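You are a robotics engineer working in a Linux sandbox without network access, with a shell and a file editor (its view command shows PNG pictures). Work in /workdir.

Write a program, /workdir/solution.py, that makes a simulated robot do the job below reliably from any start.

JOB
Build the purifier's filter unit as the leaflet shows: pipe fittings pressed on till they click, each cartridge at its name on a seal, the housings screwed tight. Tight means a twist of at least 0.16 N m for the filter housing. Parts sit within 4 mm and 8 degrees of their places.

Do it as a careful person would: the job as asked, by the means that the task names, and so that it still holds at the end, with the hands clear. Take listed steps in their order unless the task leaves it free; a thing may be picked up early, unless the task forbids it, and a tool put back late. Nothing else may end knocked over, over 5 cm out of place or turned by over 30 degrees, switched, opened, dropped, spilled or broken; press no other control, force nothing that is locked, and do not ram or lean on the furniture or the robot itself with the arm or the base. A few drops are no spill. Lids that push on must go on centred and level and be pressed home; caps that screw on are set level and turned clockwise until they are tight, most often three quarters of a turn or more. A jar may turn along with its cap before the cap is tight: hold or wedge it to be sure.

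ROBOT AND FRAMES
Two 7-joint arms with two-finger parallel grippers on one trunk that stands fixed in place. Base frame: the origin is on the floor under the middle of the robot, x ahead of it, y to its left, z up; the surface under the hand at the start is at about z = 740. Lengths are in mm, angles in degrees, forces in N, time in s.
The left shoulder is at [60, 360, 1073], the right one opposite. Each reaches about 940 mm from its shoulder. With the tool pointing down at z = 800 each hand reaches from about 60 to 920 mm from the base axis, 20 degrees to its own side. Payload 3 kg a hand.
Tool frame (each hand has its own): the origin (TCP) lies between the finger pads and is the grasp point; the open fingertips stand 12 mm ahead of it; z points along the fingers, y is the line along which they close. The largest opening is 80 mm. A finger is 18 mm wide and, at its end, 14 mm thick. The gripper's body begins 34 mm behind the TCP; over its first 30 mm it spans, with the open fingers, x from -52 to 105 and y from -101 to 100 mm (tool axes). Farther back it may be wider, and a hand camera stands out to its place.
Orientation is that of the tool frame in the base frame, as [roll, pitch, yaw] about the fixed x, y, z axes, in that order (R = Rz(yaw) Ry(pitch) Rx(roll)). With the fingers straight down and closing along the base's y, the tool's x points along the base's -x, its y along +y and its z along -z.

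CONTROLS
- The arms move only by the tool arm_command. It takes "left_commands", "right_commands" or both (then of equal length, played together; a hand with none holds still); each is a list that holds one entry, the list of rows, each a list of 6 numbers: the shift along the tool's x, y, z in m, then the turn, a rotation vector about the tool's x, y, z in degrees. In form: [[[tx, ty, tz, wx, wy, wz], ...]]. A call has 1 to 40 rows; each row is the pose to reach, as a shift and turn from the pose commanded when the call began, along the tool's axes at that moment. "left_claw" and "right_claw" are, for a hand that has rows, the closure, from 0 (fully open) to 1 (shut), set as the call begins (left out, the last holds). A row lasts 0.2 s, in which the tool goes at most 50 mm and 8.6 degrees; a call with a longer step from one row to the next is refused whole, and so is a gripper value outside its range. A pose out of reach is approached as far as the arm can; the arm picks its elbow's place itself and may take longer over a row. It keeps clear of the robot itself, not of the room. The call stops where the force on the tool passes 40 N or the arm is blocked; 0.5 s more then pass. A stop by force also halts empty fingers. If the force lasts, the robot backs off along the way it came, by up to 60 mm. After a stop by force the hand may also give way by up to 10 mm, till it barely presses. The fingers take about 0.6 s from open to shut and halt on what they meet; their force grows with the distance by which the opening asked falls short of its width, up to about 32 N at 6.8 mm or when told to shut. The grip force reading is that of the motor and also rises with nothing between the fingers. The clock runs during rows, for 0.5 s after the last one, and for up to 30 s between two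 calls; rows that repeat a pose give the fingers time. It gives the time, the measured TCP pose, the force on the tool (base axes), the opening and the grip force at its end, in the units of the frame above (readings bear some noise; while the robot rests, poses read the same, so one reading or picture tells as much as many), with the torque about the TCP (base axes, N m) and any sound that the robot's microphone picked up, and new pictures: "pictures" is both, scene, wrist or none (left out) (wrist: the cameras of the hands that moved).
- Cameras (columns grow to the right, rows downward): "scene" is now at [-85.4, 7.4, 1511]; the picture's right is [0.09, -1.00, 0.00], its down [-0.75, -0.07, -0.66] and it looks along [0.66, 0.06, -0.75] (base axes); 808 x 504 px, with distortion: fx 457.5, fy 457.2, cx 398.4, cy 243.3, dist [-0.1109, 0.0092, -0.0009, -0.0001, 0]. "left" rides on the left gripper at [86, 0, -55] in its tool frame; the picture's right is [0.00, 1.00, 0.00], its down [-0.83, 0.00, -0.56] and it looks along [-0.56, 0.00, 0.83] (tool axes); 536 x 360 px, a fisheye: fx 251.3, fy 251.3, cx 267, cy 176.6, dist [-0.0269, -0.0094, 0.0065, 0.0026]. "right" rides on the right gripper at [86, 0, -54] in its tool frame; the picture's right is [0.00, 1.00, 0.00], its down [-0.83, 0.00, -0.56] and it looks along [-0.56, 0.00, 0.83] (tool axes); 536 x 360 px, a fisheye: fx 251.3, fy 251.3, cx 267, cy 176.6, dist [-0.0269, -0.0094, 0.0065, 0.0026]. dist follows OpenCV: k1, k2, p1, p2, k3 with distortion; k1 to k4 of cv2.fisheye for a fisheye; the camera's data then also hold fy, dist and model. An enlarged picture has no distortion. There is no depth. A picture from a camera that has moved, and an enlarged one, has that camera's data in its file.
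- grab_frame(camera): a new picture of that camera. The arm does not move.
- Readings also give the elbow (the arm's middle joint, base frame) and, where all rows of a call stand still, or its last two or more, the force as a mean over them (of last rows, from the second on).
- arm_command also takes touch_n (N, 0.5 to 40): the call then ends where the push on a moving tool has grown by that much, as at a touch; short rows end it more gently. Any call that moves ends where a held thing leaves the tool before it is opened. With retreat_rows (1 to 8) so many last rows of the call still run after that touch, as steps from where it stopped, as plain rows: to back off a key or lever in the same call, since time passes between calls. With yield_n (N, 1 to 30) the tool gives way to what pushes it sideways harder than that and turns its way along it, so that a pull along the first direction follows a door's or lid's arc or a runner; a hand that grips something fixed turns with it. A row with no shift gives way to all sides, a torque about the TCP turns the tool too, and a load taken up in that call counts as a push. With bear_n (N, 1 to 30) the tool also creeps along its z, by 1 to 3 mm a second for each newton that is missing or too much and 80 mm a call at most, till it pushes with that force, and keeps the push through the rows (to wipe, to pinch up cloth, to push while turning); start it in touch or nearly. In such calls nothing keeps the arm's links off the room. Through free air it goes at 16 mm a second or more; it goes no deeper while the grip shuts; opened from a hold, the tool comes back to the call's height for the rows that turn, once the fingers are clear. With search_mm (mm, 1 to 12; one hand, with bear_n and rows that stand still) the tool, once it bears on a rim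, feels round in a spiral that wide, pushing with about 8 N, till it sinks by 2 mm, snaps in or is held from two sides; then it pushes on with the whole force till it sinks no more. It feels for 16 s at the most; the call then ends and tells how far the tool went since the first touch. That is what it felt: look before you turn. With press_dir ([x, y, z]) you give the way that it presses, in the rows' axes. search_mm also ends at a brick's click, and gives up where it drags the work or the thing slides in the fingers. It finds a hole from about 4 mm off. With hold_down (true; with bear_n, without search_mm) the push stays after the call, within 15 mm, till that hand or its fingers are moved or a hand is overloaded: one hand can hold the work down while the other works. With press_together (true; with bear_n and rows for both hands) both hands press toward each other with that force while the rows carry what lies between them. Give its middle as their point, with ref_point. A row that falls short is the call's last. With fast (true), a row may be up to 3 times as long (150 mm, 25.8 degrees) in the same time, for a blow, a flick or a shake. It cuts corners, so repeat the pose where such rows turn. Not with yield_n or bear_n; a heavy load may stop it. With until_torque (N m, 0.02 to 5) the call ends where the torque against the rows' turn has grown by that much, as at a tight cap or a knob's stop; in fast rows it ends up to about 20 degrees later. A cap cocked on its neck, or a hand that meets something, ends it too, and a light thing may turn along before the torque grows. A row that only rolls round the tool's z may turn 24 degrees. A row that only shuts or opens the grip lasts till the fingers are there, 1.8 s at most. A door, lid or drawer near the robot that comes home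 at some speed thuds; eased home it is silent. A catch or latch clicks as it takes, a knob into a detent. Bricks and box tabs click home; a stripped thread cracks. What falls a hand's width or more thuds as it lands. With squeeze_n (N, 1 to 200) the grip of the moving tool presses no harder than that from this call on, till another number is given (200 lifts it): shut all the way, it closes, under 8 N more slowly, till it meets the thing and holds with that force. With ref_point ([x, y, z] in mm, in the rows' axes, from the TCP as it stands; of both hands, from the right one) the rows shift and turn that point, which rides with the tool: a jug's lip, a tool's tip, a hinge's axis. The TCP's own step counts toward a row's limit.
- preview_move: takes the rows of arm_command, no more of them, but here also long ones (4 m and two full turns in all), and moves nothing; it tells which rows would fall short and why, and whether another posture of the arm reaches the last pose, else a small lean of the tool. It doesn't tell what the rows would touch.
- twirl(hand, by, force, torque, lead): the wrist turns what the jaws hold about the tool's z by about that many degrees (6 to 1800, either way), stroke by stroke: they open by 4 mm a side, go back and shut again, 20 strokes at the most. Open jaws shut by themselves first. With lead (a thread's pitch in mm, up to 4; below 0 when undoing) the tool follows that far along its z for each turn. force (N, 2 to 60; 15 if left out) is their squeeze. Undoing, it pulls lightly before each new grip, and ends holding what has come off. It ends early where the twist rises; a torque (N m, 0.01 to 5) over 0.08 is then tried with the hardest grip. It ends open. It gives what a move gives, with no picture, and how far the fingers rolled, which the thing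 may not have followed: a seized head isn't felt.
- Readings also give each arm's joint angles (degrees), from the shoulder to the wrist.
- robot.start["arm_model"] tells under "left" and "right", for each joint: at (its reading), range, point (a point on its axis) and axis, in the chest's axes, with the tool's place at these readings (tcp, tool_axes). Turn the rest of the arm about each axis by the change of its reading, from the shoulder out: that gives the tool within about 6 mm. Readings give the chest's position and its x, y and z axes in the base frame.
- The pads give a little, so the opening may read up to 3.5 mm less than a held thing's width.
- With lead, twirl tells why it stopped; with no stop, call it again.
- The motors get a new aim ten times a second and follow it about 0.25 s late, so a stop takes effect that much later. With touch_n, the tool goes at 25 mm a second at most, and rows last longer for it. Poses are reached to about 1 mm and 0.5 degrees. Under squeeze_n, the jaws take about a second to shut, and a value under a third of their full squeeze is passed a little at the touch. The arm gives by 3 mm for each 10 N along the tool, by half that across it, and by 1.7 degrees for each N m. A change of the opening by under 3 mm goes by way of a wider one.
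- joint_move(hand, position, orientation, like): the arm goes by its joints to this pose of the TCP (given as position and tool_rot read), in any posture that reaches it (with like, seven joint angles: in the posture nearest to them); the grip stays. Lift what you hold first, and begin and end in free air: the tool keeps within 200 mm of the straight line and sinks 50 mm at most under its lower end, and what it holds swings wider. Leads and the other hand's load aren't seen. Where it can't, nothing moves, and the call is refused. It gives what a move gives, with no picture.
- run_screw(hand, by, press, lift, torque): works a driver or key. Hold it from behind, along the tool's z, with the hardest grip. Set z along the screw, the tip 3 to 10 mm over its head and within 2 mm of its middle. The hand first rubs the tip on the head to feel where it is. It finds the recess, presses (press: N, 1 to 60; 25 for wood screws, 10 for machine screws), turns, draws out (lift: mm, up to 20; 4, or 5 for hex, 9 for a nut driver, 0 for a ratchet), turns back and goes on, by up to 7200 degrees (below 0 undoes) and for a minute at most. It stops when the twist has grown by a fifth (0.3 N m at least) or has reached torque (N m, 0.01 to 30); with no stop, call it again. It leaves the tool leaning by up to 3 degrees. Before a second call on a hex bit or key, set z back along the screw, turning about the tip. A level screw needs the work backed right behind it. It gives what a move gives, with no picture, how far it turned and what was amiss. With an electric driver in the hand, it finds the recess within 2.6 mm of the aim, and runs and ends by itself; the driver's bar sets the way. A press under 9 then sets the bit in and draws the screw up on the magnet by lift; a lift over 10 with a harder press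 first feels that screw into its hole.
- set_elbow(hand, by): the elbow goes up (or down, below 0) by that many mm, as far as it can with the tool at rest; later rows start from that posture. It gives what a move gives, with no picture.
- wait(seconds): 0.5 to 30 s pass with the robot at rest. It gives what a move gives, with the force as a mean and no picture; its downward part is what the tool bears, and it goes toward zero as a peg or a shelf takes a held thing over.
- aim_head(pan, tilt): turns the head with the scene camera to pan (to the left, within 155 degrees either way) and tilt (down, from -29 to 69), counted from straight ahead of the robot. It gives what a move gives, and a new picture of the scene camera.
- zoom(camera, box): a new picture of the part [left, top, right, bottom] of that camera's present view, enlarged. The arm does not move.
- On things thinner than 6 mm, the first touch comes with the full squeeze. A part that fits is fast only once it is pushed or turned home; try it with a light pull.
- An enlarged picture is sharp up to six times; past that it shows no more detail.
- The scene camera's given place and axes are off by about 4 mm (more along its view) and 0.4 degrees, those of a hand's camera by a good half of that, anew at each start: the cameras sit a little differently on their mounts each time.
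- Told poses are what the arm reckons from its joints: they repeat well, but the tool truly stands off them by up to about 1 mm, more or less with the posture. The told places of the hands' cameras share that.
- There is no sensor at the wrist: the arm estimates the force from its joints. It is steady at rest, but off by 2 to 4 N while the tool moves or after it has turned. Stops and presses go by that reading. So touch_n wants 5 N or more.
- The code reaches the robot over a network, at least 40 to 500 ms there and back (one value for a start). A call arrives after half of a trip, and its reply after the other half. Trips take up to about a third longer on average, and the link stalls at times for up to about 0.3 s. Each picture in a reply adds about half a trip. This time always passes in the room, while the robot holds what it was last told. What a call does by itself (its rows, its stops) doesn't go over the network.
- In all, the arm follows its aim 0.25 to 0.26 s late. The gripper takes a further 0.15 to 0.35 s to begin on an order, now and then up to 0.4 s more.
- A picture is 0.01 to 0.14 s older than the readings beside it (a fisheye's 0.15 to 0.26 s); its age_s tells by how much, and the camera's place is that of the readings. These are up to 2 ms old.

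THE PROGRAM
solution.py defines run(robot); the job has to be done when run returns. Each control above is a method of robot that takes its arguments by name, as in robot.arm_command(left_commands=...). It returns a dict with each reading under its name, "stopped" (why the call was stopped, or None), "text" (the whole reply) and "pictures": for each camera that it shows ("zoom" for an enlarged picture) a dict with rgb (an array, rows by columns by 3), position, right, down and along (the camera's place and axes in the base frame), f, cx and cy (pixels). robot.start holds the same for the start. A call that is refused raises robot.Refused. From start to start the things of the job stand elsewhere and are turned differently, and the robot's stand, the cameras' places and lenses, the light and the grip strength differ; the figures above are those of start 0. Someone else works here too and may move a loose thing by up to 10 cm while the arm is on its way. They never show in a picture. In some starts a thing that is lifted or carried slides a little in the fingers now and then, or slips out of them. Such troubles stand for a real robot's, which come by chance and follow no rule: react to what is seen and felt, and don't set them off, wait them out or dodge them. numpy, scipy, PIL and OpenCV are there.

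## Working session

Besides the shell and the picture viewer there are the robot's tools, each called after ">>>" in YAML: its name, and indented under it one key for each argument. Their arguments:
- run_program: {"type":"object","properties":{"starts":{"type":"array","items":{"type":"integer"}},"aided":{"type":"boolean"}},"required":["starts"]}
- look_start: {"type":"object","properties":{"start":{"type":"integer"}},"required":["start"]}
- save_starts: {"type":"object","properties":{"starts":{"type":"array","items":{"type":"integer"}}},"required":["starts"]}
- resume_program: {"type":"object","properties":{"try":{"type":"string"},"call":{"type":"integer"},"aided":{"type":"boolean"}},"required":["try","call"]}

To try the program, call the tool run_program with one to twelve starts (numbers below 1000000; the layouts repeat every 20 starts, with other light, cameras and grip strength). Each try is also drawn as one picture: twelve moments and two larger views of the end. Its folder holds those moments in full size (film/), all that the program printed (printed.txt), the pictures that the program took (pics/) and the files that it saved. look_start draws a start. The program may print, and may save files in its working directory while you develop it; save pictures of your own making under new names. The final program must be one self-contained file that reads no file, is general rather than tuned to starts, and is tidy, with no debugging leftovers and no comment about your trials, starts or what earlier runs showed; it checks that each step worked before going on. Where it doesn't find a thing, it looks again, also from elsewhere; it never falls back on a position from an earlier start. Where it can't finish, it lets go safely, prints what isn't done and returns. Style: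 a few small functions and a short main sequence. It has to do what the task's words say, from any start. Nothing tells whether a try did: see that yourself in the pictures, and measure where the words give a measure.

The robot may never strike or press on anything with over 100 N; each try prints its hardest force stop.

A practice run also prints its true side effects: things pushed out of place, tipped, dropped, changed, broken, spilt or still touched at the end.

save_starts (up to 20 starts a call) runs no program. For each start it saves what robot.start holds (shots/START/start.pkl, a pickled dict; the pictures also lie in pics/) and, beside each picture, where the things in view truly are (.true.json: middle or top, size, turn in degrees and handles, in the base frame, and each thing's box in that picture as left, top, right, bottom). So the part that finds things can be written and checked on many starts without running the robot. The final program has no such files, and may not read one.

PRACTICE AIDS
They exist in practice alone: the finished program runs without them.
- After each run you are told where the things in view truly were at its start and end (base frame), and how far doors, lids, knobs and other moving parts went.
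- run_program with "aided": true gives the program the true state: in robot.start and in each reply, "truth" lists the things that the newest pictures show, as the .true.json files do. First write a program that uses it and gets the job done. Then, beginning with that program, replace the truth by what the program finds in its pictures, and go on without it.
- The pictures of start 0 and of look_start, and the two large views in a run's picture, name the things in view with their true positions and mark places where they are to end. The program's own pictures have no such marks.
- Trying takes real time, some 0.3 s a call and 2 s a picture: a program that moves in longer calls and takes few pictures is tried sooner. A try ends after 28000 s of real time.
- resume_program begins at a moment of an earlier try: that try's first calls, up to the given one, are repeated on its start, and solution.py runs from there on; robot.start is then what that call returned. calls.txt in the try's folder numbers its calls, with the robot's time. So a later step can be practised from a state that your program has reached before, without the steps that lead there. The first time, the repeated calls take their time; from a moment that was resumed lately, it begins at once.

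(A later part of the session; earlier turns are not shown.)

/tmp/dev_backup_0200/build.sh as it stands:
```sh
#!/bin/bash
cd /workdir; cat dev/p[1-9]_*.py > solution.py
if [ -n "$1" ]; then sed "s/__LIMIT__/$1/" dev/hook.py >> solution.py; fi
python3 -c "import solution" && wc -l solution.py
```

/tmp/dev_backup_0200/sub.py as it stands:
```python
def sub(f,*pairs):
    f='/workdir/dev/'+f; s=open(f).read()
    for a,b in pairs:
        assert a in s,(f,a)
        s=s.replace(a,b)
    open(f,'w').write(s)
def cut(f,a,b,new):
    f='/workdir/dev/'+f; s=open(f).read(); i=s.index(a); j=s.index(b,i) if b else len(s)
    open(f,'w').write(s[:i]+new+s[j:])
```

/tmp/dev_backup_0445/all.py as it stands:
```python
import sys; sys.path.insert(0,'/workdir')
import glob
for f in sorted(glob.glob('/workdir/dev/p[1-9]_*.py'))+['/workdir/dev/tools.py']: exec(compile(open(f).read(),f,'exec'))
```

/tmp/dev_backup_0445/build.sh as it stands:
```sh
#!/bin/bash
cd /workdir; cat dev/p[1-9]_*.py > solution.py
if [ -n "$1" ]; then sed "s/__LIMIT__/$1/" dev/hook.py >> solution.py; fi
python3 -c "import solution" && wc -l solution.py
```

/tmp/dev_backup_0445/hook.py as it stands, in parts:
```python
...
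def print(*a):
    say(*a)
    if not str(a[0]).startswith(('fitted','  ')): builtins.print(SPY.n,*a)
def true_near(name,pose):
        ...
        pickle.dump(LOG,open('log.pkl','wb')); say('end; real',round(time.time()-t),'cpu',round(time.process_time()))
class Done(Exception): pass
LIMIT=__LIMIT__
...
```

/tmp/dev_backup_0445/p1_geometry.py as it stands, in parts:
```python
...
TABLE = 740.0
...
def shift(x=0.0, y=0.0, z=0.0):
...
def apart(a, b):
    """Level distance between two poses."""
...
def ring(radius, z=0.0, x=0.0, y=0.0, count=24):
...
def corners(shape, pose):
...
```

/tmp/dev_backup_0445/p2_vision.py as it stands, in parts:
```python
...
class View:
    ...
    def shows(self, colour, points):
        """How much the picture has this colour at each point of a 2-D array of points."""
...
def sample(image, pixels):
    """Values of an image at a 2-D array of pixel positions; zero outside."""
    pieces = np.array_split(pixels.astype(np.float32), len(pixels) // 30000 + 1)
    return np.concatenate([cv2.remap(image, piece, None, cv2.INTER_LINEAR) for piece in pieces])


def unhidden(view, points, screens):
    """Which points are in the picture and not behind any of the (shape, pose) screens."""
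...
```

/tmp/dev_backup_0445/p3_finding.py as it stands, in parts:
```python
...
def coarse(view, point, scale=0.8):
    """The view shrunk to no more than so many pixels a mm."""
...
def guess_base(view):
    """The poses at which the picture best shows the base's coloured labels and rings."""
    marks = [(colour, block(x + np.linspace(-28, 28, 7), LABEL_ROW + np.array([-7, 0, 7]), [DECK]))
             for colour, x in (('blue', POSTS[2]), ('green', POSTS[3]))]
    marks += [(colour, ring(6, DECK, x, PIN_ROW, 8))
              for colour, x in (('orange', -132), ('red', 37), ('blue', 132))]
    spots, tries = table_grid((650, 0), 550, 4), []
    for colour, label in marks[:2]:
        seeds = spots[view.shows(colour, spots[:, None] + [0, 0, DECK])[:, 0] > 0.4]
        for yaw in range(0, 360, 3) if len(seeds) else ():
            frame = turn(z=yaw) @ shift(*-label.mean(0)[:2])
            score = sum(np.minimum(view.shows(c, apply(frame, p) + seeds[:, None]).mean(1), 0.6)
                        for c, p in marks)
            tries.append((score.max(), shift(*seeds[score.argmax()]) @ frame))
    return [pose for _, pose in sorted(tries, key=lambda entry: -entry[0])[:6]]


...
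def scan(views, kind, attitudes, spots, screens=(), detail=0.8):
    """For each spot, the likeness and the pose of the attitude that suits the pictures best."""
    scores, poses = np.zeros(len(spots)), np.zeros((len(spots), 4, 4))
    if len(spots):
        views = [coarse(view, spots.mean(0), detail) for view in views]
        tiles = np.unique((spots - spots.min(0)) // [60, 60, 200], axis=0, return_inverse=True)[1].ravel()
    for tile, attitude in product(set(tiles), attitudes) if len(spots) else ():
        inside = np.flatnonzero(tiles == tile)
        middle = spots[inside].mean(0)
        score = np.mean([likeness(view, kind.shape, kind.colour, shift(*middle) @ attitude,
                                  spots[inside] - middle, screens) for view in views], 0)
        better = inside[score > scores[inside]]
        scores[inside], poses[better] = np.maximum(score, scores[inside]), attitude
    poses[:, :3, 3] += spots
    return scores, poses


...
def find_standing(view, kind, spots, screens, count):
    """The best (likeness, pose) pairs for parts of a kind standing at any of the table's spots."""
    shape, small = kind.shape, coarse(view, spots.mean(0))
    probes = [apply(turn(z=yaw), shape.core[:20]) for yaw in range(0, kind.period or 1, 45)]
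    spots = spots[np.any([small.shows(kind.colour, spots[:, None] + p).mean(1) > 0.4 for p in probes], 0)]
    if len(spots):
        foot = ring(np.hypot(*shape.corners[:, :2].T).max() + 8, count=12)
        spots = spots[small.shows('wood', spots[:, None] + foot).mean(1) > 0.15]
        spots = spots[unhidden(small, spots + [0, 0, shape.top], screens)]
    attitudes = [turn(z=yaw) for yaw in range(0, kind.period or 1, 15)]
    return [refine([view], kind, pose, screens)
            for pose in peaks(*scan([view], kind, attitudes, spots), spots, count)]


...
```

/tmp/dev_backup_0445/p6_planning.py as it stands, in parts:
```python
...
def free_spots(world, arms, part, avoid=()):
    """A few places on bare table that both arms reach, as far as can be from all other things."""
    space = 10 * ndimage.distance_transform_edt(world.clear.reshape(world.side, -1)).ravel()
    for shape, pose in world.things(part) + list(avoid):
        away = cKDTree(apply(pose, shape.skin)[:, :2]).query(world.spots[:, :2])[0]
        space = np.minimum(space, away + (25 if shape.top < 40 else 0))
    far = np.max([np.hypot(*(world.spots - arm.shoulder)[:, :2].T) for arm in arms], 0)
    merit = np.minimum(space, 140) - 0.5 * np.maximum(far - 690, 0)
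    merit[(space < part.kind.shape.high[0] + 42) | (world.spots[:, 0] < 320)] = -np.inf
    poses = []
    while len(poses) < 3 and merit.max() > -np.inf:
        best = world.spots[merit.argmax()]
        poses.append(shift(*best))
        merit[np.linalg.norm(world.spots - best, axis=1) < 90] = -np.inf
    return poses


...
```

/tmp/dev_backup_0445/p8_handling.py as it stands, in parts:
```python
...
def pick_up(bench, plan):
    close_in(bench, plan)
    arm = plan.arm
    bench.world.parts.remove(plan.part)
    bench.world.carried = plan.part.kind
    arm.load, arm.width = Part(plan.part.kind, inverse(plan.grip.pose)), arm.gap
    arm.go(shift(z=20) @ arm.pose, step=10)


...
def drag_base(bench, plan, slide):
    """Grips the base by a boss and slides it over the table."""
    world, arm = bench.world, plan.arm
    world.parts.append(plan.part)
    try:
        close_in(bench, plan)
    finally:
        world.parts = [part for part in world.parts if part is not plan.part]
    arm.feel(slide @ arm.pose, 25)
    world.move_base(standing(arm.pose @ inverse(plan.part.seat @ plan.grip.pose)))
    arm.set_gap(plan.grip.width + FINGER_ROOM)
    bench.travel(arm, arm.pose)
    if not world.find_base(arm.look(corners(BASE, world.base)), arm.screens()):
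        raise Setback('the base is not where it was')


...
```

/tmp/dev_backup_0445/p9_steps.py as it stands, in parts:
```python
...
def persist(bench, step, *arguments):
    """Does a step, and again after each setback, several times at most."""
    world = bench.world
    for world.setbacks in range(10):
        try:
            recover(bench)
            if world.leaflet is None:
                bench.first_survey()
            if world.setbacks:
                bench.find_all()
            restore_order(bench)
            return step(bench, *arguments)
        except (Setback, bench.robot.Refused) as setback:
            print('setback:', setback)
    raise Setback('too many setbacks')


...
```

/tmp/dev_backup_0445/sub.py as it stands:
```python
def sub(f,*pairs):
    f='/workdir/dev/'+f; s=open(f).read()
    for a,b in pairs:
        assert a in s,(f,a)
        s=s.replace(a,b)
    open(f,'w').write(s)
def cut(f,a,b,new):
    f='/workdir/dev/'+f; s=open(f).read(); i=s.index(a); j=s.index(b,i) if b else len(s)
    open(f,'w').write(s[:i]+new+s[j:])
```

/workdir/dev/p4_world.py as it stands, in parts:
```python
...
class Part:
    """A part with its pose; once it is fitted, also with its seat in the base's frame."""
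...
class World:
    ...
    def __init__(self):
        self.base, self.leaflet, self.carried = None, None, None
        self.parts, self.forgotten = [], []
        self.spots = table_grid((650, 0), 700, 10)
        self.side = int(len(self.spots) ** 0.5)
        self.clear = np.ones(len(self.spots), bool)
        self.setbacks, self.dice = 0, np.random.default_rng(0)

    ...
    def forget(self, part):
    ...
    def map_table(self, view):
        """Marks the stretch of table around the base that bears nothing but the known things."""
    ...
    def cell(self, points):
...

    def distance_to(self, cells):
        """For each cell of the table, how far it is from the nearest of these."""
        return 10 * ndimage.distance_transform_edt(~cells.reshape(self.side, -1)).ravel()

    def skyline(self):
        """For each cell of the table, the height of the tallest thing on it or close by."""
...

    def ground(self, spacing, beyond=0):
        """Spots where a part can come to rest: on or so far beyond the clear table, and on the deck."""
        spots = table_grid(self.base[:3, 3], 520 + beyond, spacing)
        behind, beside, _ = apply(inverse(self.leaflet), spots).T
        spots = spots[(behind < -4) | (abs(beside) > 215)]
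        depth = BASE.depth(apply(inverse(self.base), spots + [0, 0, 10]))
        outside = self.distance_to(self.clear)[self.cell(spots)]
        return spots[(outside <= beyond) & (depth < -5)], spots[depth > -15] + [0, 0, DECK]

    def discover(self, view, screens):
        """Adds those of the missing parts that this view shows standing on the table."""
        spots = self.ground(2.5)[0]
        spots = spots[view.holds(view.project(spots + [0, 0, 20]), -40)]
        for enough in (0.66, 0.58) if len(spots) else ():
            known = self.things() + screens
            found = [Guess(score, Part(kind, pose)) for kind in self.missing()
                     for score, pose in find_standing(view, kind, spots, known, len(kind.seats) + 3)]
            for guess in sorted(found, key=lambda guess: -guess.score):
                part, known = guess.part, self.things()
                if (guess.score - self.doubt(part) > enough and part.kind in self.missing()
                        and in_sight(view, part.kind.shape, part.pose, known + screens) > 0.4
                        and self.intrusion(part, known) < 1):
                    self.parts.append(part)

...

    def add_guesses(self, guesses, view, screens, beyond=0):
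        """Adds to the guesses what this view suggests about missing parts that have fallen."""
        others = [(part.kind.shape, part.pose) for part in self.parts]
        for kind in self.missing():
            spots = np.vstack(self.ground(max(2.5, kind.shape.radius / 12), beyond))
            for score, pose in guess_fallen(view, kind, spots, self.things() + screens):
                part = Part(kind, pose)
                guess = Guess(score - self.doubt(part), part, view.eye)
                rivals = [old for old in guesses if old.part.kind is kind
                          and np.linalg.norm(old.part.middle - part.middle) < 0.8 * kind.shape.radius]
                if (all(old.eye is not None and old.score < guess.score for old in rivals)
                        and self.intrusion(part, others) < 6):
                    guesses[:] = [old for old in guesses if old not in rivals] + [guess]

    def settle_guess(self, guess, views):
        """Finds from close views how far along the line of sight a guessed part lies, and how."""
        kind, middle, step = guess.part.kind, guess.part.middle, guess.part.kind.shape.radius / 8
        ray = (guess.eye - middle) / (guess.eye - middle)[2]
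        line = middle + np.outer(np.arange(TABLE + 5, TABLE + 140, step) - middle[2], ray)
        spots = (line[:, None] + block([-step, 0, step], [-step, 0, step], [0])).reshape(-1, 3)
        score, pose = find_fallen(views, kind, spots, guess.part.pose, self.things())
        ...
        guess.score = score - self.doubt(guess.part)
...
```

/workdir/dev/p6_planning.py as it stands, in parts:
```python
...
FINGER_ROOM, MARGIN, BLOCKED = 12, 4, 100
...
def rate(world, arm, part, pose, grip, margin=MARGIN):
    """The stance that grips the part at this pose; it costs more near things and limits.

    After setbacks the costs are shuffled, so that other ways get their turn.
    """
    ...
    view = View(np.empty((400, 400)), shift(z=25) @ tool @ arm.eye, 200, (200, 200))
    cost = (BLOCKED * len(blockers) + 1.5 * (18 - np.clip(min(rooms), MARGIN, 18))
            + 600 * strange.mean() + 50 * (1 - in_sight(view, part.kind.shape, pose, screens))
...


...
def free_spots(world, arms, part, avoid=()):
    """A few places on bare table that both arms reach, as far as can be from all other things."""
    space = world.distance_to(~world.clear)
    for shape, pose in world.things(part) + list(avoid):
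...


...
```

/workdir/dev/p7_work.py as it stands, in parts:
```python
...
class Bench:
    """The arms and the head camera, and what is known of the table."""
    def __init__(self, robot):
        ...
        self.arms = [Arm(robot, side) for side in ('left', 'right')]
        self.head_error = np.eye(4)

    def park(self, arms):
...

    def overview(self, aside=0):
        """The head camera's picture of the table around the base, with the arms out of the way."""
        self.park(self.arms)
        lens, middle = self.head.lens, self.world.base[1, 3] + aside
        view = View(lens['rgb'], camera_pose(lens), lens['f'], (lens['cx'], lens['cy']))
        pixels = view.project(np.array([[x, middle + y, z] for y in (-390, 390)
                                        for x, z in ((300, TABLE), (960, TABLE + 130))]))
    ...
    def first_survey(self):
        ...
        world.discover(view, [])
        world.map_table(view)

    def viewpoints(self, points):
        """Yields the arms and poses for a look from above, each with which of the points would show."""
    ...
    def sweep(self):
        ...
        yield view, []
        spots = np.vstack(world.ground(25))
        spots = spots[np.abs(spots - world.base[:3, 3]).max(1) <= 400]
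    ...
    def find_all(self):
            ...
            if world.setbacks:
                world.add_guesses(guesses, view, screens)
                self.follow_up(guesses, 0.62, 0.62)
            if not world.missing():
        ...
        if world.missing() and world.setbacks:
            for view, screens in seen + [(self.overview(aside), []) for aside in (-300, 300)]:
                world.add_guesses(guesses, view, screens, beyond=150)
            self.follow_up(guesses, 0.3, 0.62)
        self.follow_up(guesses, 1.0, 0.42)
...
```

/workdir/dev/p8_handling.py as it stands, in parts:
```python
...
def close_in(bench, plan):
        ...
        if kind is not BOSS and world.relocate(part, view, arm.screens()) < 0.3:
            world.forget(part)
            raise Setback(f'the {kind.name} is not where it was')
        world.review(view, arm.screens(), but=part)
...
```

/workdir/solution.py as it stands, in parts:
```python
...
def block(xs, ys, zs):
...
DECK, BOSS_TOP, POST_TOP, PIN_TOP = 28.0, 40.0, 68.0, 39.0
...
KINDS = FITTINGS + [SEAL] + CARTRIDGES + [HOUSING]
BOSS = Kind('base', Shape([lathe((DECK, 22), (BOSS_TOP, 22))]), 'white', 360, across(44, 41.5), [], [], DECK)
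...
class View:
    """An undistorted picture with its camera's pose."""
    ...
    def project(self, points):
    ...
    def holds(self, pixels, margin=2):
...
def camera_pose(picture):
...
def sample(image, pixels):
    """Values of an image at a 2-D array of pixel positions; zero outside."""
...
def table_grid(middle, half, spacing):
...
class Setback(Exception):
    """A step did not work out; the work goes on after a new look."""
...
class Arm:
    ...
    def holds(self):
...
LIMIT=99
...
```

View /workdir/dev/a.png

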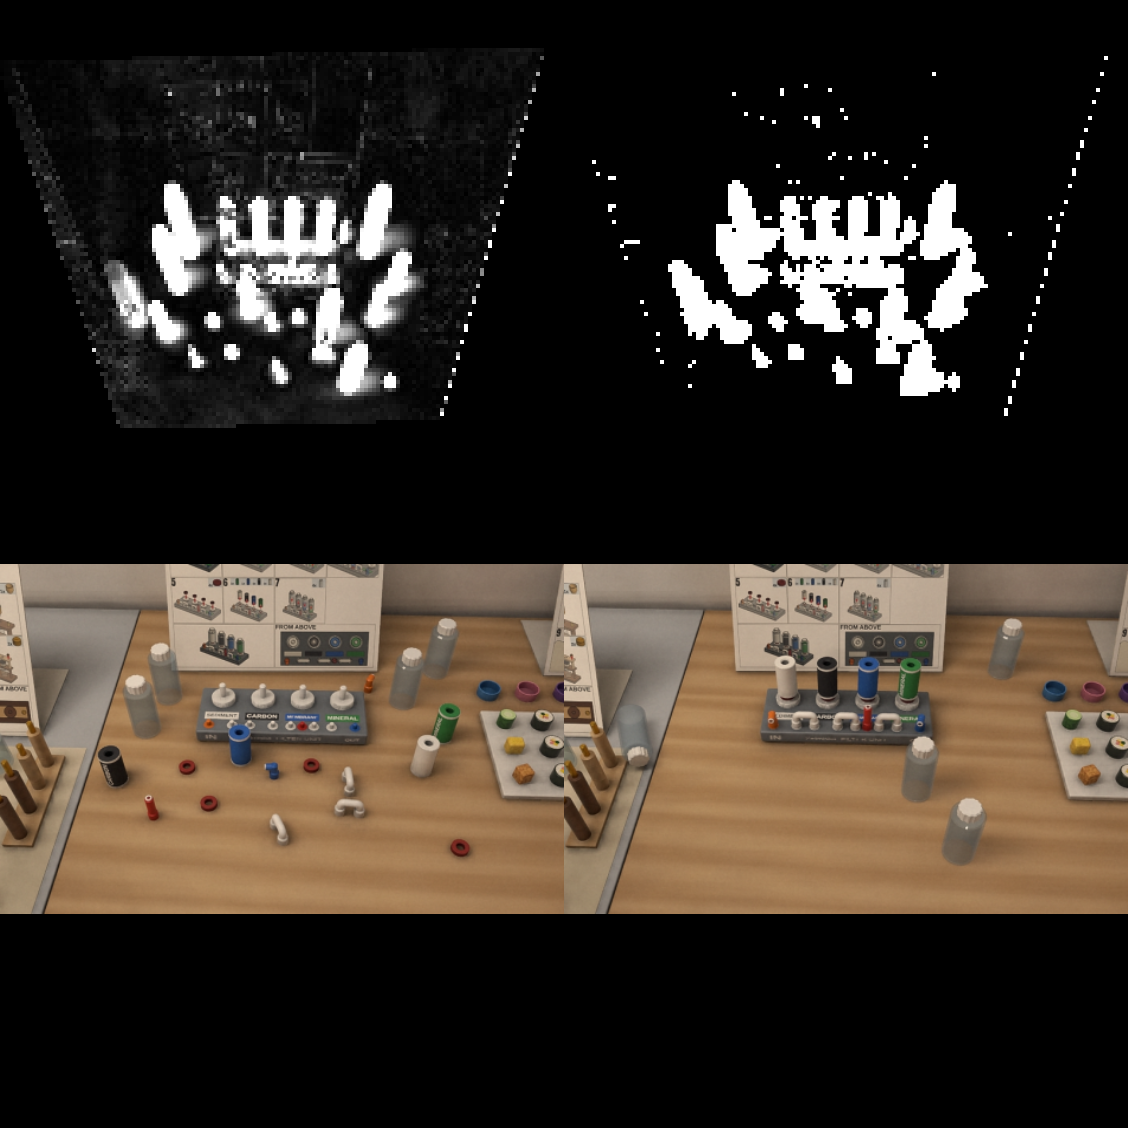

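```bash
cd /workdir && export OMP_NUM_THREADS=1 OPENBLAS_NUM_THREADS=1; python3 - <<'E'
exec(open('/workdir/dev/sub.py').read())
sub('p4_world.py',
('''    def ground(self, spacing, beyond=0):
        """Spots where a part can come to rest: on or so far beyond the clear table, and on the deck."""
        spots = table_grid(self.base[:3, 3], 520 + beyond, spacing)
''','''    def changes(self, before, now):
        """The cells beyond the clear stretch in which something has turned up between two views."""
        points = self.spots[:, None] + block([-3, 3], [-3, 3], [10])
        old, new = (sample(view.tones, view.project(points)).mean(1) for view in (before, now))
        changed = ndimage.binary_opening((np.linalg.norm(new - old, axis=1) > 0.12).reshape(self.side, -1))
        return ndimage.binary_dilation(changed, iterations=2).ravel() & ~self.clear

    def ground(self, spacing, cells):
        """Spots where a part can come to rest: those in these cells and those on the base's deck."""
        spots = table_grid(self.base[:3, 3], 600, spacing)
'''),
('''        outside = self.distance_to(self.clear)[self.cell(spots)]
        return spots[(outside <= beyond) & (depth < -5)], spots[depth > -15] + [0, 0, DECK]
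''','''        return spots[cells[self.cell(spots)] & (depth < -5)], spots[depth > -15] + [0, 0, DECK]
'''),
('''    def distance_to(self, cells):
        """For each cell of the table, how far it is from the nearest of these."""
        return 10 * ndimage.distance_transform_edt(~cells.reshape(self.side, -1)).ravel()

''',''),
('def add_guesses(self, guesses, view, screens, beyond=0):','def add_guesses(self, guesses, view, screens, cells):'),
('self.ground(max(2.5, kind.shape.radius / 12), beyond)','self.ground(max(2.5, kind.shape.radius / 12), cells)'),
('self.ground(2.5)[0]','self.ground(2.5, self.clear)[0]'))
sub('p6_planning.py',
('world.distance_to(~world.clear)','10 * ndimage.distance_transform_edt(world.clear.reshape(world.side, -1)).ravel()'))
sub('p7_work.py',
('def overview(self, aside=0):','def overview(self, reach=390):'),
('self.world.base[1, 3] + aside','self.world.base[1, 3]'),
('for y in (-390, 390)','for y in (-reach, reach)'),
('self.head_error = np.eye(4)\n','self.head_error, self.wide_view = np.eye(4), None\n'),
('''        world.map_table(view)
''','''        world.map_table(view)
        self.wide_view = self.overview(600)
'''),
('np.vstack(world.ground(25))','np.vstack(world.ground(25, world.clear))'),
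('world.add_guesses(guesses, view, screens)\n','world.add_guesses(guesses, view, screens, world.clear)\n'),
('''            for view, screens in seen + [(self.overview(aside), []) for aside in (-300, 300)]:
                world.add_guesses(guesses, view, screens, beyond=150)
''','''            wide = self.overview(600)
            for view, screens in seen + [(wide, [])]:
                world.add_guesses(guesses, view, screens, world.changes(self.wide_view, wide))
'''))
E
cat > dev/hook_resume.py <<'E'


# ---- development: go on from a moment of an earlier try
import glob, json
from PIL import Image
RUN,CALL='__RUN__',__CALL__
def _pic(p):
    d=json.load(open(p[:-4]+'.json')); d['rgb']=np.array(Image.open(p).convert('RGB')); return d
def _resume(s,robot):
    d='/workdir/runs/'+RUN; L=pickle.load(open(d+'/log.pkl','rb')); E=[e for e in L if e[1]=='zoom']
    Z=sorted(glob.glob(d+'/pics/*zoom.png'))[-len(E):]
    lay=int(RUN.split('start')[1])%20; s0=pickle.load(open(f'/workdir/shots/{lay}/start.pkl','rb'))
    robot.start=dict(robot.start); robot.start['pictures']={c:robot.grab_frame(camera=c)['pictures'][c] for c in('scene','left','right')}
    _init(s,robot); robot.bench=s
    for a in s.arms: a.reply=dict(a.reply); robot.start[a.side+'_joint angles']=s0[a.side+'_joint angles']
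    KN={k.name:k for k in KINDS+[BOSS]}; w=s.world
    def load(st):
        w.base,w.leaflet=st['base'],st['leaflet']; w.parts=[Part(KN[k],p,seat) for k,p,seat in st['parts']]
    st=[e for e in E if e[0]>CALL][0][4]; s.head_error,s.head.gain=st['head']
    def view(z):
        p=_pic(z); return View(p['rgb'].astype(np.float32)/255*s.head.gain,s.head_error@camera_pose(p),p['f'],(p['cx'],p['cy']))
    k=[i for i,e in enumerate(E) if 'first_survey' in e[4]['where'] and 'overview' in e[4]['where']]
    load(E[k[0]+1][4]); w.map_table(view(Z[k[0]])); s.wide_view=view(Z[k[-1]]); load(st)
    for a in s.arms:
        _,_,ld,a.eye,a.camera.gain=st['arms'][a.side]
        if ld and a.holds(): a.load=Part(KN[ld[0]],ld[1]); a.width=a.gap; w.carried=a.load.kind
Bench.__init__=_resume
_persist=persist; FIRST=[1]
def persist(bench,step,*a):
    w=bench.world
    if step is fetch_base: return
    if step is install:
        for p in w.parts:
            if p.kind is a[0] and p.seat is not None and np.linalg.norm((p.seat-a[1])[:2,3])<12: return p
    if step is screw_tight and FIRST: return
    def again(bench,*a):
        if FIRST: FIRST.clear(); raise Setback('resumed')
        return step(bench,*a)
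    if FIRST:
        ro=globals()['restore_order']
        def once(b): globals()['restore_order']=ro
        globals()['restore_order']=once
    return _persist(bench,again,*a)
E
cat > dev/resume.sh <<'E'
#!/bin/bash
# usage: resume.sh RUN CALL LIMIT
cd /workdir; dev/build.sh $3; sed "s/__RUN__/$1/; s/__CALL__/$2/" dev/hook_resume.py >> solution.py; python3 -c "import solution"
E
chmod +x dev/resume.sh; dev/resume.sh 015_start20 521 15; ls shots | head -30 | tr '\n' ' '; sed -n 515,526p runs/015_start20/calls.txt | cut -c1-150
```

```text
1892 solution.py
0 1 10 11 12 13 14 15 16 17 18 19 2 3 4 5 6 7 8 9 515 1016.4 s arm_command
516 1016.8 s zoom
517 1018.3 s arm_command
518 1020.2 s arm_command
519 1022.1 s arm_command
520 1023.8 s arm_command
521 1026.1 s arm_command
522 1031.9 s arm_command
523 1032.9 s arm_command
524 1033.3 s zoom
525 1044.7 s arm_command
526 1045.1 s zoom
```

```bash
cd /workdir && python3 - <<'E'
exec(open('/workdir/dev/sub.py').read())
sub('p4_world.py',
('''        changed = ndimage.binary_opening((np.linalg.norm(new - old, axis=1) > 0.12).reshape(self.side, -1))
''','''        shown = unhidden(before, self.spots, []) & unhidden(now, self.spots, [])
        changed = shown & (np.linalg.norm(new - old, axis=1) > 0.12)
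        changed = ndimage.binary_opening(changed.reshape(self.side, -1))
'''))
E
dev/resume.sh 015_start20 521 15
```

```text
1894 solution.py
```

>>> resume_program:
  try: "015_start20"
  call: 521
  aided: true

```text
start 20: the program crashed; ended at 1360 s after 89 calls; force stops 1, the hardest at 40 N; side effects: none; picture: runs/016_start20/film.png
truly, at the start (base frame, mm): filter base middle [683.0, 13.0, 774.0], turned -90.0 degrees; rubber seal middle [479.0, 130.0, 745.0], turned -145.0 degrees; sediment cartridge middle [569.0, -233.0, 776.0], turned -21.0 degrees; rubber seal middle [568.0, -41.0, 745.0], turned 40.0 degrees; carbon cartridge middle [527.0, 293.0, 776.0], turned -108.0 degrees; rubber seal middle [557.0, 177.0, 745.0], turned -178.0 degrees; membrane cartridge middle [583.0, 84.0, 776.0], turned 85.0 degrees; rubber seal middle [405.0, -273.0, 745.0], turned 121.0 degrees; mineral cartridge middle [648.0, -281.0, 776.0], turned -151.0 degrees; filter housing middle [653.0, 265.0, 800.0], turned -149.0 degrees; filter housing middle [745.0, -219.0, 800.0], turned -83.0 degrees; filter housing middle [743.0, 238.0, 800.0], turned -101.0 degrees; filter housing middle [838.0, -296.0, 800.0], turned -135.0 degrees; link pipe middle [528.0, -103.0, 757.0], turned 5.0 degrees; link pipe middle [426.0, 12.0, 757.0], turned 24.0 degrees; link pipe middle [470.0, -103.0, 757.0], turned -95.0 degrees
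truly, at the end (base frame, mm): filter base middle [683.0, 13.0, 774.0], turned -90.0 degrees; rubber seal middle [707.0, 50.0, 785.0], turned 170.0 degrees; sediment cartridge middle [707.0, 124.0, 826.0], turned 24.0 degrees; rubber seal middle [707.0, -98.0, 785.0], turned 84.0 degrees; carbon cartridge middle [706.0, 50.0, 826.0], turned 91.0 degrees; rubber seal middle [707.0, 125.0, 785.0], turned 153.0 degrees; membrane cartridge middle [707.0, -23.0, 826.0], turned 85.0 degrees; rubber seal middle [707.0, -24.0, 785.0], turned 90.0 degrees; mineral cartridge middle [707.0, -97.0, 826.0], turned -135.0 degrees; filter housing middle [520.0, -109.0, 800.0], turned -179.0 degrees; filter housing middle [400.0, -168.0, 800.0], turned -128.0 degrees; filter housing middle [603.0, 388.0, 767.0], turned -68.0 degrees; filter housing middle [838.0, -296.0, 800.0], turned -135.0 degrees; link pipe middle [641.0, 13.0, 785.0], turned 90.0 degrees; link pipe middle [641.0, 87.0, 785.0], turned 90.0 degrees; link pipe middle [641.0, -61.0, 785.0], turned -89.0 degrees
3 setback: resumed
Traceback (most recent call last):
  File "solution.py", line 1886, in run
    try: _run(SPY)
         ~~~~^^^^^
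  File "solution.py", line 1813, in run
    part = persist(bench, install, *to_do[0])
  File "solution.py", line 1937, in persist
    return _persist(bench,again,*a)
  File "solution.py", line 1789, in persist
    bench.find_all()
    ~~~~~~~~~~~~~~^^
  File "solution.py", line 1401, in find_all
    world.add_guesses(guesses, view, screens, world.changes(self.wide_view, wide))
    ~~~~~~~~~~~~~~~~~^^^^^^^^^^^^^^^^^^^^^^^^^^^^^^^^^^^^^^^^^^^^^^^^^^^^^^^^^^^^^
  File "solution.py", line 859, in add_guesses
    for score, pose in guess_fallen(view, kind, spots, self.things() + screens):
                       ~~~~~~~~~~~~^^^^^^^^^^^^^^^^^^^^^^^^^^^^^^^^^^^^^^^^^^^^
  File "solution.py", line 639, in guess_fallen
    spots = coloured([view], kind, spots[view.holds(view.project(spots))] + up)
  File "solution.py", line 622, in coloured
    shares = [view.shows(kind.colour, spots[:, None] + probes).mean(1) for view in views]
              ~~~~~~~~~~^^^^^^^^^^^^^^^^^^^^^^^^^^^^^^^^^^^^^^
  File "solution.py", line 305, in shows
    return sample(self.colours[colour], self.project(points))
  File "solution.py", line 371, in sample
    return np.concatenate([cv2.remap(image, piece, None, cv2.INTER_LINEAR) for piece in pieces])
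                           ~~~~~~~~~^^^^^^^^^^^^^^^^^^^^^^^^^^^^^^^^^^^^^^
cv2.error: OpenCV(4.12.0) /io/opencv/modules/imgproc/src/imgwarp.cpp:1703: error: (-215:Assertion failed) !_map1.empty() in function 'remap'
```

```bash
cd /workdir && python3 - <<'E'
exec(open('/workdir/dev/sub.py').read())
sub('p2_vision.py',
('''    pieces = np.array_split(pixels.astype''','''    if not pixels.size:
        return np.zeros(pixels.shape[:2] + image.shape[2:], np.float32)
    pieces = np.array_split(pixels.astype'''))
sub('p3_finding.py',
('''    if len(spots):
        foot = ring(np.hypot(*shape.corners[:, :2].T).max() + 8, count=12)
        spots = spots[small.shows('wood', spots[:, None] + foot).mean(1) > 0.15]
        spots = spots[unhidden(small, spots + [0, 0, shape.top], screens)]
''','''    foot = ring(np.hypot(*shape.corners[:, :2].T).max() + 8, count=12)
    spots = spots[small.shows('wood', spots[:, None] + foot).mean(1) > 0.15]
    spots = spots[unhidden(small, spots + [0, 0, shape.top], screens)]
'''),
('''    if len(spots):
        views = [coarse(view, spots.mean(0), detail) for view in views]
        tiles = np.unique((spots - spots.min(0)) // [60, 60, 200], axis=0, return_inverse=True)[1].ravel()
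    for tile, attitude in product(set(tiles), attitudes) if len(spots) else ():
''','''    if not len(spots):
        return scores, poses
    views = [coarse(view, spots.mean(0), detail) for view in views]
    tiles = np.unique((spots - spots.min(0)) // [60, 60, 200], axis=0, return_inverse=True)[1].ravel()
    for tile, attitude in product(set(tiles), attitudes):
'''),
('''for yaw in range(0, 360, 3) if len(seeds) else ():''','''for yaw in range(0, 360, 3) if len(seeds) else ():'''))
sub('p9_steps.py',
('''        except (Setback, bench.robot.Refused) as setback:
            print('setback:', setback)
    raise''','''        except Exception as setback:
            print('setback:', setback)
    raise'''),
('''        except (Setback, bench.robot.Refused) as setback:
''','''        except Exception as setback:
'''))
sub('hook.py',('class Done(Exception)','class Done(BaseException)'),
("    if not str(a[0]).startswith(","    if len(a)>1 and isinstance(a[1],Exception) and not isinstance(a[1],Setback): builtins.print(traceback.format_exc())\n    if not str(a[0]).startswith("))
E
dev/resume.sh 015_start20 521 15; cat runs/016_start20/dev.txt | cut -c1-160
```

```text
1897 solution.py
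[3 0s] fitted: link pipe
[3 0s] fitted: link pipe
[3 0s] fitted: link pipe
[3 0s] fitted: orange elbow
[3 0s] fitted: blue elbow
[3 0s] fitted: restrictor
[3 0s] fitted: seal
[3 0s] fitted: seal
[3 0s] fitted: seal
[3 0s] fitted: seal
[3 0s] fitted: sediment cartridge
[3 0s] fitted: carbon cartridge
[3 0s] fitted: membrane cartridge
[3 0s] fitted: mineral cartridge
[3 0s] setback: resumed
[40 1164s]   level 1 0.59
[40 1164s]   GUESS housing 0.06 [647.  99. 772.] lean 84 ('err', array([126.8, 207.6, -28.4]), 0)
[47 1193s]   level 1 0.49
[47 1193s]   GUESS housing 0.12 [648. -78. 771.] lean 90 ('err', array([128.3,  31.1, -29.4]), 0)
[54 1221s]   level 1 0.48
[54 1221s]   GUESS housing 0.22 [752. 383. 792.] lean 89 ('err', array([148.6,  -4.5,  25. ]), 90)
[61 1241s]   level 1 0.37
[61 1241s]   GUESS housing 0.31 [1030.  269.  780.] lean 94 ('err', array([ 427.4, -119. ,   13.1]), 90)
[68 1268s]   level 1 0.36
[68 1268s]   GUESS housing 0.18 [683. 382. 783.] lean 104 ('err', array([80.3, -6.2, 15.7]), 90)
[76 1294s]   level 1 0.36
[76 1294s]   GUESS housing -0.09 [655.  32. 775.] lean 98 ('err', array([134.7, 141. , -24.7]), 0)
[87 1345s]   level 1 0.32
[87 1345s]   GUESS housing 0.2 [ 851. -112.  775.] lean 108 ('err', array([ 13.4, 184.5, -24.8]), 0)
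[89 1360s] end; real 505 cpu 117
```

>>> resume_program:
  try: "015_start20"
  call: 521
  aided: true

```text
start 20: the program ran to its end; ended at 3700 s after 708 calls; force stops 0; side effects: none; picture: runs/017_start20/film.png
truly, at the start (base frame, mm): filter base middle [683.0, 13.0, 774.0], turned -90.0 degrees; rubber seal middle [479.0, 130.0, 745.0], turned -145.0 degrees; sediment cartridge middle [569.0, -233.0, 776.0], turned -21.0 degrees; rubber seal middle [568.0, -41.0, 745.0], turned 40.0 degrees; carbon cartridge middle [527.0, 293.0, 776.0], turned -108.0 degrees; rubber seal middle [557.0, 177.0, 745.0], turned -178.0 degrees; membrane cartridge middle [583.0, 84.0, 776.0], turned 85.0 degrees; rubber seal middle [405.0, -273.0, 745.0], turned 121.0 degrees; mineral cartridge middle [648.0, -281.0, 776.0], turned -151.0 degrees; filter housing middle [653.0, 265.0, 800.0], turned -149.0 degrees; filter housing middle [745.0, -219.0, 800.0], turned -83.0 degrees; filter housing middle [743.0, 238.0, 800.0], turned -101.0 degrees; filter housing middle [838.0, -296.0, 800.0], turned -135.0 degrees; link pipe middle [528.0, -103.0, 757.0], turned 5.0 degrees; link pipe middle [426.0, 12.0, 757.0], turned 24.0 degrees; link pipe middle [470.0, -103.0, 757.0], turned -95.0 degrees
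truly, at the end (base frame, mm): filter base middle [683.0, 13.0, 774.0], turned -90.0 degrees; rubber seal middle [707.0, 50.0, 785.0], turned 170.0 degrees; sediment cartridge middle [707.0, 124.0, 826.0], turned 24.0 degrees; rubber seal middle [707.0, -98.0, 785.0], turned 84.0 degrees; carbon cartridge middle [706.0, 50.0, 826.0], turned 91.0 degrees; rubber seal middle [707.0, 125.0, 785.0], turned 153.0 degrees; membrane cartridge middle [707.0, -23.0, 826.0], turned 85.0 degrees; rubber seal middle [707.0, -24.0, 785.0], turned 90.0 degrees; mineral cartridge middle [707.0, -97.0, 826.0], turned -135.0 degrees; filter housing middle [520.0, -109.0, 800.0], turned -179.0 degrees; filter housing middle [400.0, -168.0, 800.0], turned -128.0 degrees; filter housing middle [603.0, 388.0, 767.0], turned -68.0 degrees; filter housing middle [838.0, -296.0, 800.0], turned -135.0 degrees; link pipe middle [641.0, 13.0, 785.0], turned 90.0 degrees; link pipe middle [641.0, 87.0, 785.0], turned 90.0 degrees; link pipe middle [641.0, -61.0, 785.0], turned -89.0 degrees
3 setback: resumed
142 setback: the hand met something
282 setback: the hand met something
416 setback: not found: housing
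532 setback: the hand met something
654 setback: not found: housing
```

```bash
cd /workdir; grep -v -E "fitted|level 1|GUESS housing (-|0\.[012])" runs/017_start20/dev.txt | cut -c1-220
```

```text
[3 0s] setback: resumed
[65 1263s]   GUESS housing 0.36 [855. -32. 781.] lean 76 ('err', array([ 16.9, 263.8, -19. ]), 0)
[118 1450s]   GUESS housing 0.46 [605. 388. 770.] lean 91 ('err', array([1.6, 0.2, 3. ]), 90)
[126 1477s]   GUESS housing 0.52 [604. 387. 771.] lean 90 ('err', array([ 1.4, -0.7,  4. ]), 90)
[137 1526s] PICK housing left [660. 410.] -> [420. 110. 740.] grip 119/33 cost 100 tilt 20 yaw 22->-30
[142 1538s]   call {'touch_n': 8} [549.6, 364.6, 823.4] [-0.1, -0.4, 1.0] 44.5 stopped in row 16 (left hand): the force on the tool changed by as much as  []
[142 1538s]   FORGET housing [604. 387. 771.]
[142 1538s] setback: the hand met something
[218 1812s]   GUESS housing 0.3 [622. 394. 770.] lean 90 ('err', array([19.2,  6.5,  3.1]), 90)
[252 1932s]   GUESS housing 0.43 [605. 387. 771.] lean 89 ('err', array([ 1.7, -0.8,  3.9]), 90)
[278 2029s] PICK housing left [660. 410.] -> [420. 120. 740.] grip 119/33 cost 118 tilt 20 yaw 22->-30
[282 2053s]   call {'touch_n': 8} [550.0, 365.0, 823.6] [-0.7, 0.6, 0.7] 44.5 stopped in row 15 (left hand): the force on the tool changed by as much as  []
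[282 2053s]   FORGET housing [604. 387. 771.]
[282 2053s] setback: the hand met something
[351 2306s]   GUESS housing 0.31 [1019.  273.  791.] lean 93 ('err', array([ 416.4, -114.7,   23.9]), 90)
[359 2332s]   GUESS housing 0.31 [1007. -218.  798.] lean 108 ('err', array([169.4,  77.9,  -2.4]), 0)
[395 2472s]   GUESS housing 0.34 [604. 387. 772.] lean 89 ('err', array([ 1.2, -0.9,  4.8]), 90)
[416 2557s] setback: not found: housing
[483 2812s]   GUESS housing 0.49 [844. 272. 870.] lean 96 ('err', array([ 241.4, -115.8,  103.3]), 90)
[508 2913s]   GUESS housing 0.35 [604. 387. 772.] lean 90 ('err', array([ 1.4, -1. ,  4.7]), 90)
[525 2974s] PICK housing left [848. 332.] -> [479.  41. 766.] grip 96/52 cost 406 tilt 20 yaw -74->-150
[532 3005s]   call {'touch_n': 8} [843.3, 236.8, 882.8] [-1.2, -0.6, 1.2] 63.4 stopped in row 5 (left hand): the force on the tool changed by as much as w []
[532 3005s]   FORGET housing [844. 272. 870.]
[532 3005s] setback: the hand met something
[594 3236s]   GUESS housing 0.31 [1029.  269.  784.] lean 92 ('err', array([ 425.5, -118.6,   16.6]), 90)
[611 3300s]   GUESS housing 0.3 [1018. -217.  788.] lean 104 ('err', array([179.6,  78.7, -11.8]), 0)
[647 3444s]   GUESS housing 0.34 [604. 387. 772.] lean 90 ('err', array([ 1.2, -1. ,  4.9]), 90)
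[654 3471s] setback: not found: housing
[708 3700s] end; real 2998 cpu 791
```

View /workdir/runs/017_start20/film.png

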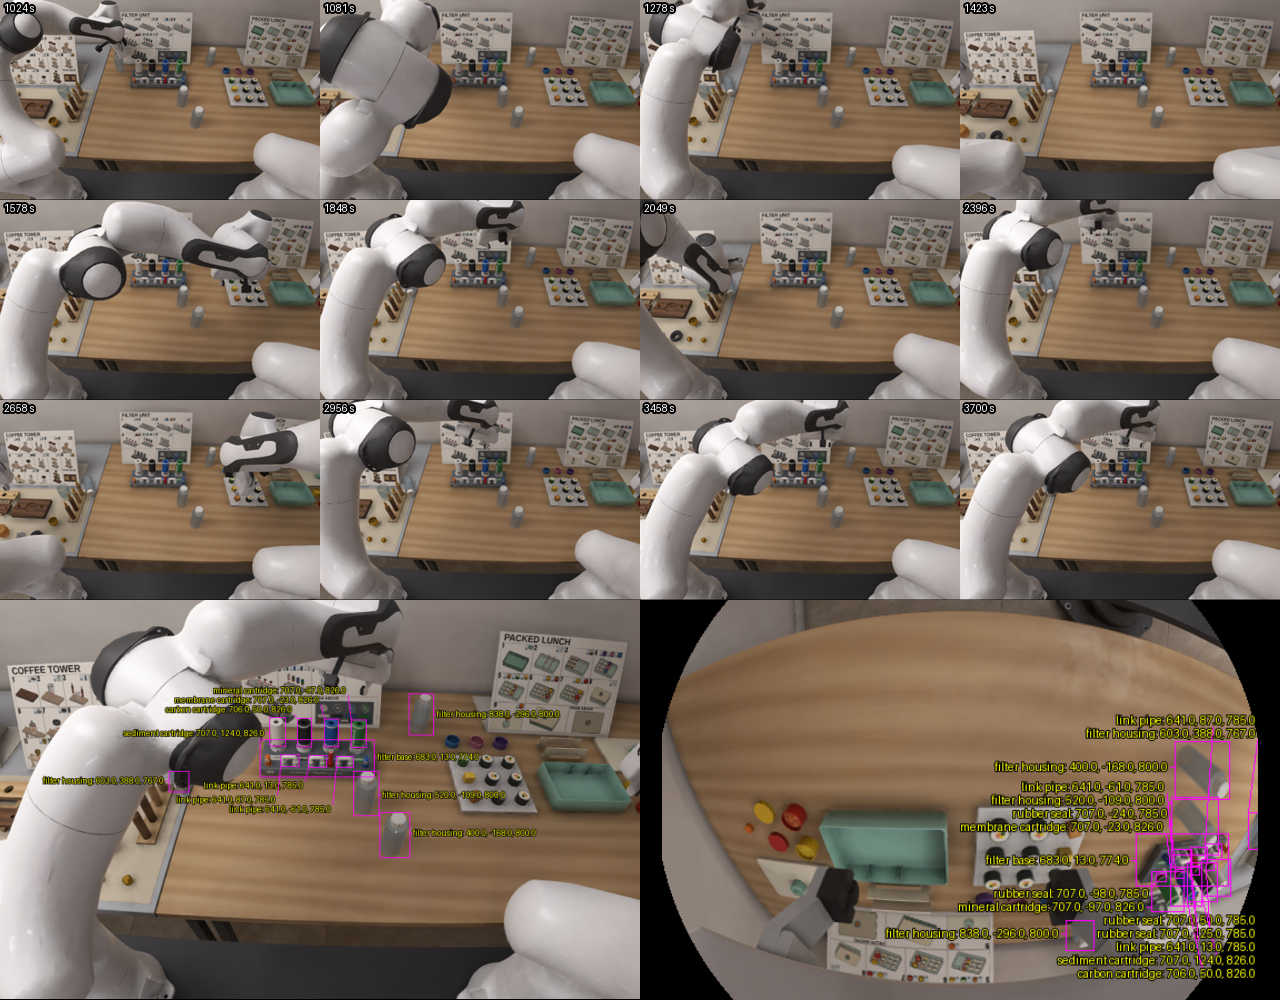

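```bash
cd /workdir && export OMP_NUM_THREADS=1 OPENBLAS_NUM_THREADS=1; python3 - <<'E'
exec(open('/workdir/dev/sub.py').read())
sub('p4_world.py',
('self.parts, self.forgotten = [], []','self.parts, self.forgotten, self.bumps = [], [], []'),
('np.arange(TABLE + 5, TABLE + 140, step)','np.arange(TABLE + 5, TABLE + 120, step)'))
sub('p6_planning.py',
('''    """The stance that grips the part at this pose; it costs more near things and limits.
''','''    """The stance that grips the part at this pose; it costs more near things, limits and past bumps.
'''),
('''    cost = (BLOCKED * len(blockers) + 1.5''','''    bumps = sum(apart(tool @ shift(z=-60), old @ shift(z=-60)) < 30 for old in world.bumps)
    cost = (BLOCKED * (len(blockers) + 4 * bumps) + 1.5'''))
sub('p8_handling.py',
('''            world.forget(part)
            raise Setback('the hand met something')''','''            world.bumps.append(stance.tool)
            world.parts.remove(part)
            raise Setback('the hand met something')'''))
E
cat > dev/t32.py <<'E'
exec(open('/workdir/dev/all.py').read())
exec(open('/workdir/dev/sim.py').read().split('if __name__')[0].split("\n",1)[1]) if 0 else None
E
sed -n 1,40p dev/sim2.py
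```

```text
import sys; A=sys.argv[1:]; sys.argv=['x','none']
exec(open('/workdir/dev/sim.py').read())
import copy
def rest_poses(kind,rng):
    n=kind.name
    lean={'link pipe':rng.choice([97,97,97,180]),'restrictor':92,'seal':0}.get(n,90)
    spin=0
    if 'elbow' in n: lean,spin=95,rng.choice([0,180,15,165,90])
    return resting(kind.shape,turn(z=rng.uniform(0,360))@turn(x=lean)@turn(z=spin))
def topple(k,P):
    if leaning(k,P)<25: return P
    A=turn(*rotvec(P)); c=apply(P,k.shape.centre)
    for _ in range(80): A=min((resting(k.shape,turn(*s)@A) for s in ((0,0),(1,0),(-1,0),(0,1),(0,-1))),key=lambda p:apply(p,k.shape.centre)[2])
    return shift(c[0],c[1],TABLE)@A
G=globals(); states=[]; _p=persist
def grab(b,step,*a):
    r=_p(b,step,*a); states.append((b.world.base.copy(),[Part(p.kind,p.pose.copy(),p.seat) for p in b.world.parts])); return r
fails=[]; tot=0
for st in map(int,A[1:]):
    states.clear(); G['persist']=grab; b,ok=simulate(st); G['persist']=_p; w=b.world; rng=np.random.default_rng(st+100*int(A[0])); todo=[(k,s) for k in KINDS for s in k.seats]
    for i in rng.choice(18,8,replace=False):
        w.base,parts=states[i]; w.parts=[Part(p.kind,p.pose.copy(),p.seat) for p in parts]; kind,seat=todo[i]; w.setbacks=1
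        part=w.loose(kind)[0]; w.parts.remove(part); goal=w.base@seat
        for t in range(300):
            s=rng.uniform(0,1.1); xy=part.pose[:2,3]*(1-s)+goal[:2,3]*s+rng.normal(0,35,2); att=rest_poses(kind,rng)
            deck=BASE.depth(apply(inverse(w.base),[[*xy,750]]))[0]>0
            P=shift(*xy,TABLE+(DECK+.7)*deck)@att
            if w.intrusion(Part(kind,P),w.things())<0.5 and max(overlap(*th,kind.shape,P) for th in w.things())<.5: break
        part=Part(kind,P); w.parts.append(part); log=[]
        def pick(bench,plan):
            T=plan.part.pose@plan.grip.pose; log.append('%s t%.0f c%.0f'%(plan.part.kind.name[:3],np.degrees(np.arcsin(np.clip(-T[2,0],-1,1))),plan.cost)); w.parts.remove(plan.part); plan.arm.load=plan.part
        def put(bench,arm,spot):
            k=arm.load.kind; log[-1]+=' ~%.0f d%.0f'%(leaning(k,spot),lowest(k.shape,spot)-TABLE); w.parts.append(Part(k,settled(k,topple(k,spot),25))); arm.load=None
        def drag(bench,plan,slide): w.move_base(slide@w.base); log.append('PULL')
        G.update(pick_up=pick,put_down=put,drag_base=drag); t=time.time(); keep=copy.deepcopy(w); res='ok'
        try: restore_order(b)
        except Setback as e: res='FAIL '+str(e)[:20]; fails.append(plot(keep if 0 else w,[(kind.shape,P)],'%d %s'%(st,kind.name)))
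        tot+=1
        if res!='ok' or len(log)>1 or 'v' in A[0]: print('  ',st,kind.name[:9],'deck' if deck else 'table',apply(inverse(w.base),part.middle).round(),'lean %.0f'%leaning(kind,P),res,'|'.join(log),'%.0fs'%(time.time()-t),flush=True)
print('fails',len(fails),'of',tot)
```

```bash
cd /workdir && python3 - <<'E'
exec(open('/workdir/dev/sub.py').read())
sub('p8_handling.py',
('''    arm = plan.arm
    bench.world.parts.remove(plan.part)
    bench.world.carried = plan.part.kind
''','''    world, arm = bench.world, plan.arm
    world.parts.remove(plan.part)
    world.carried, world.bumps = plan.part.kind, []
'''))
E
dev/build.sh 99
```

```text
1899 solution.py
```

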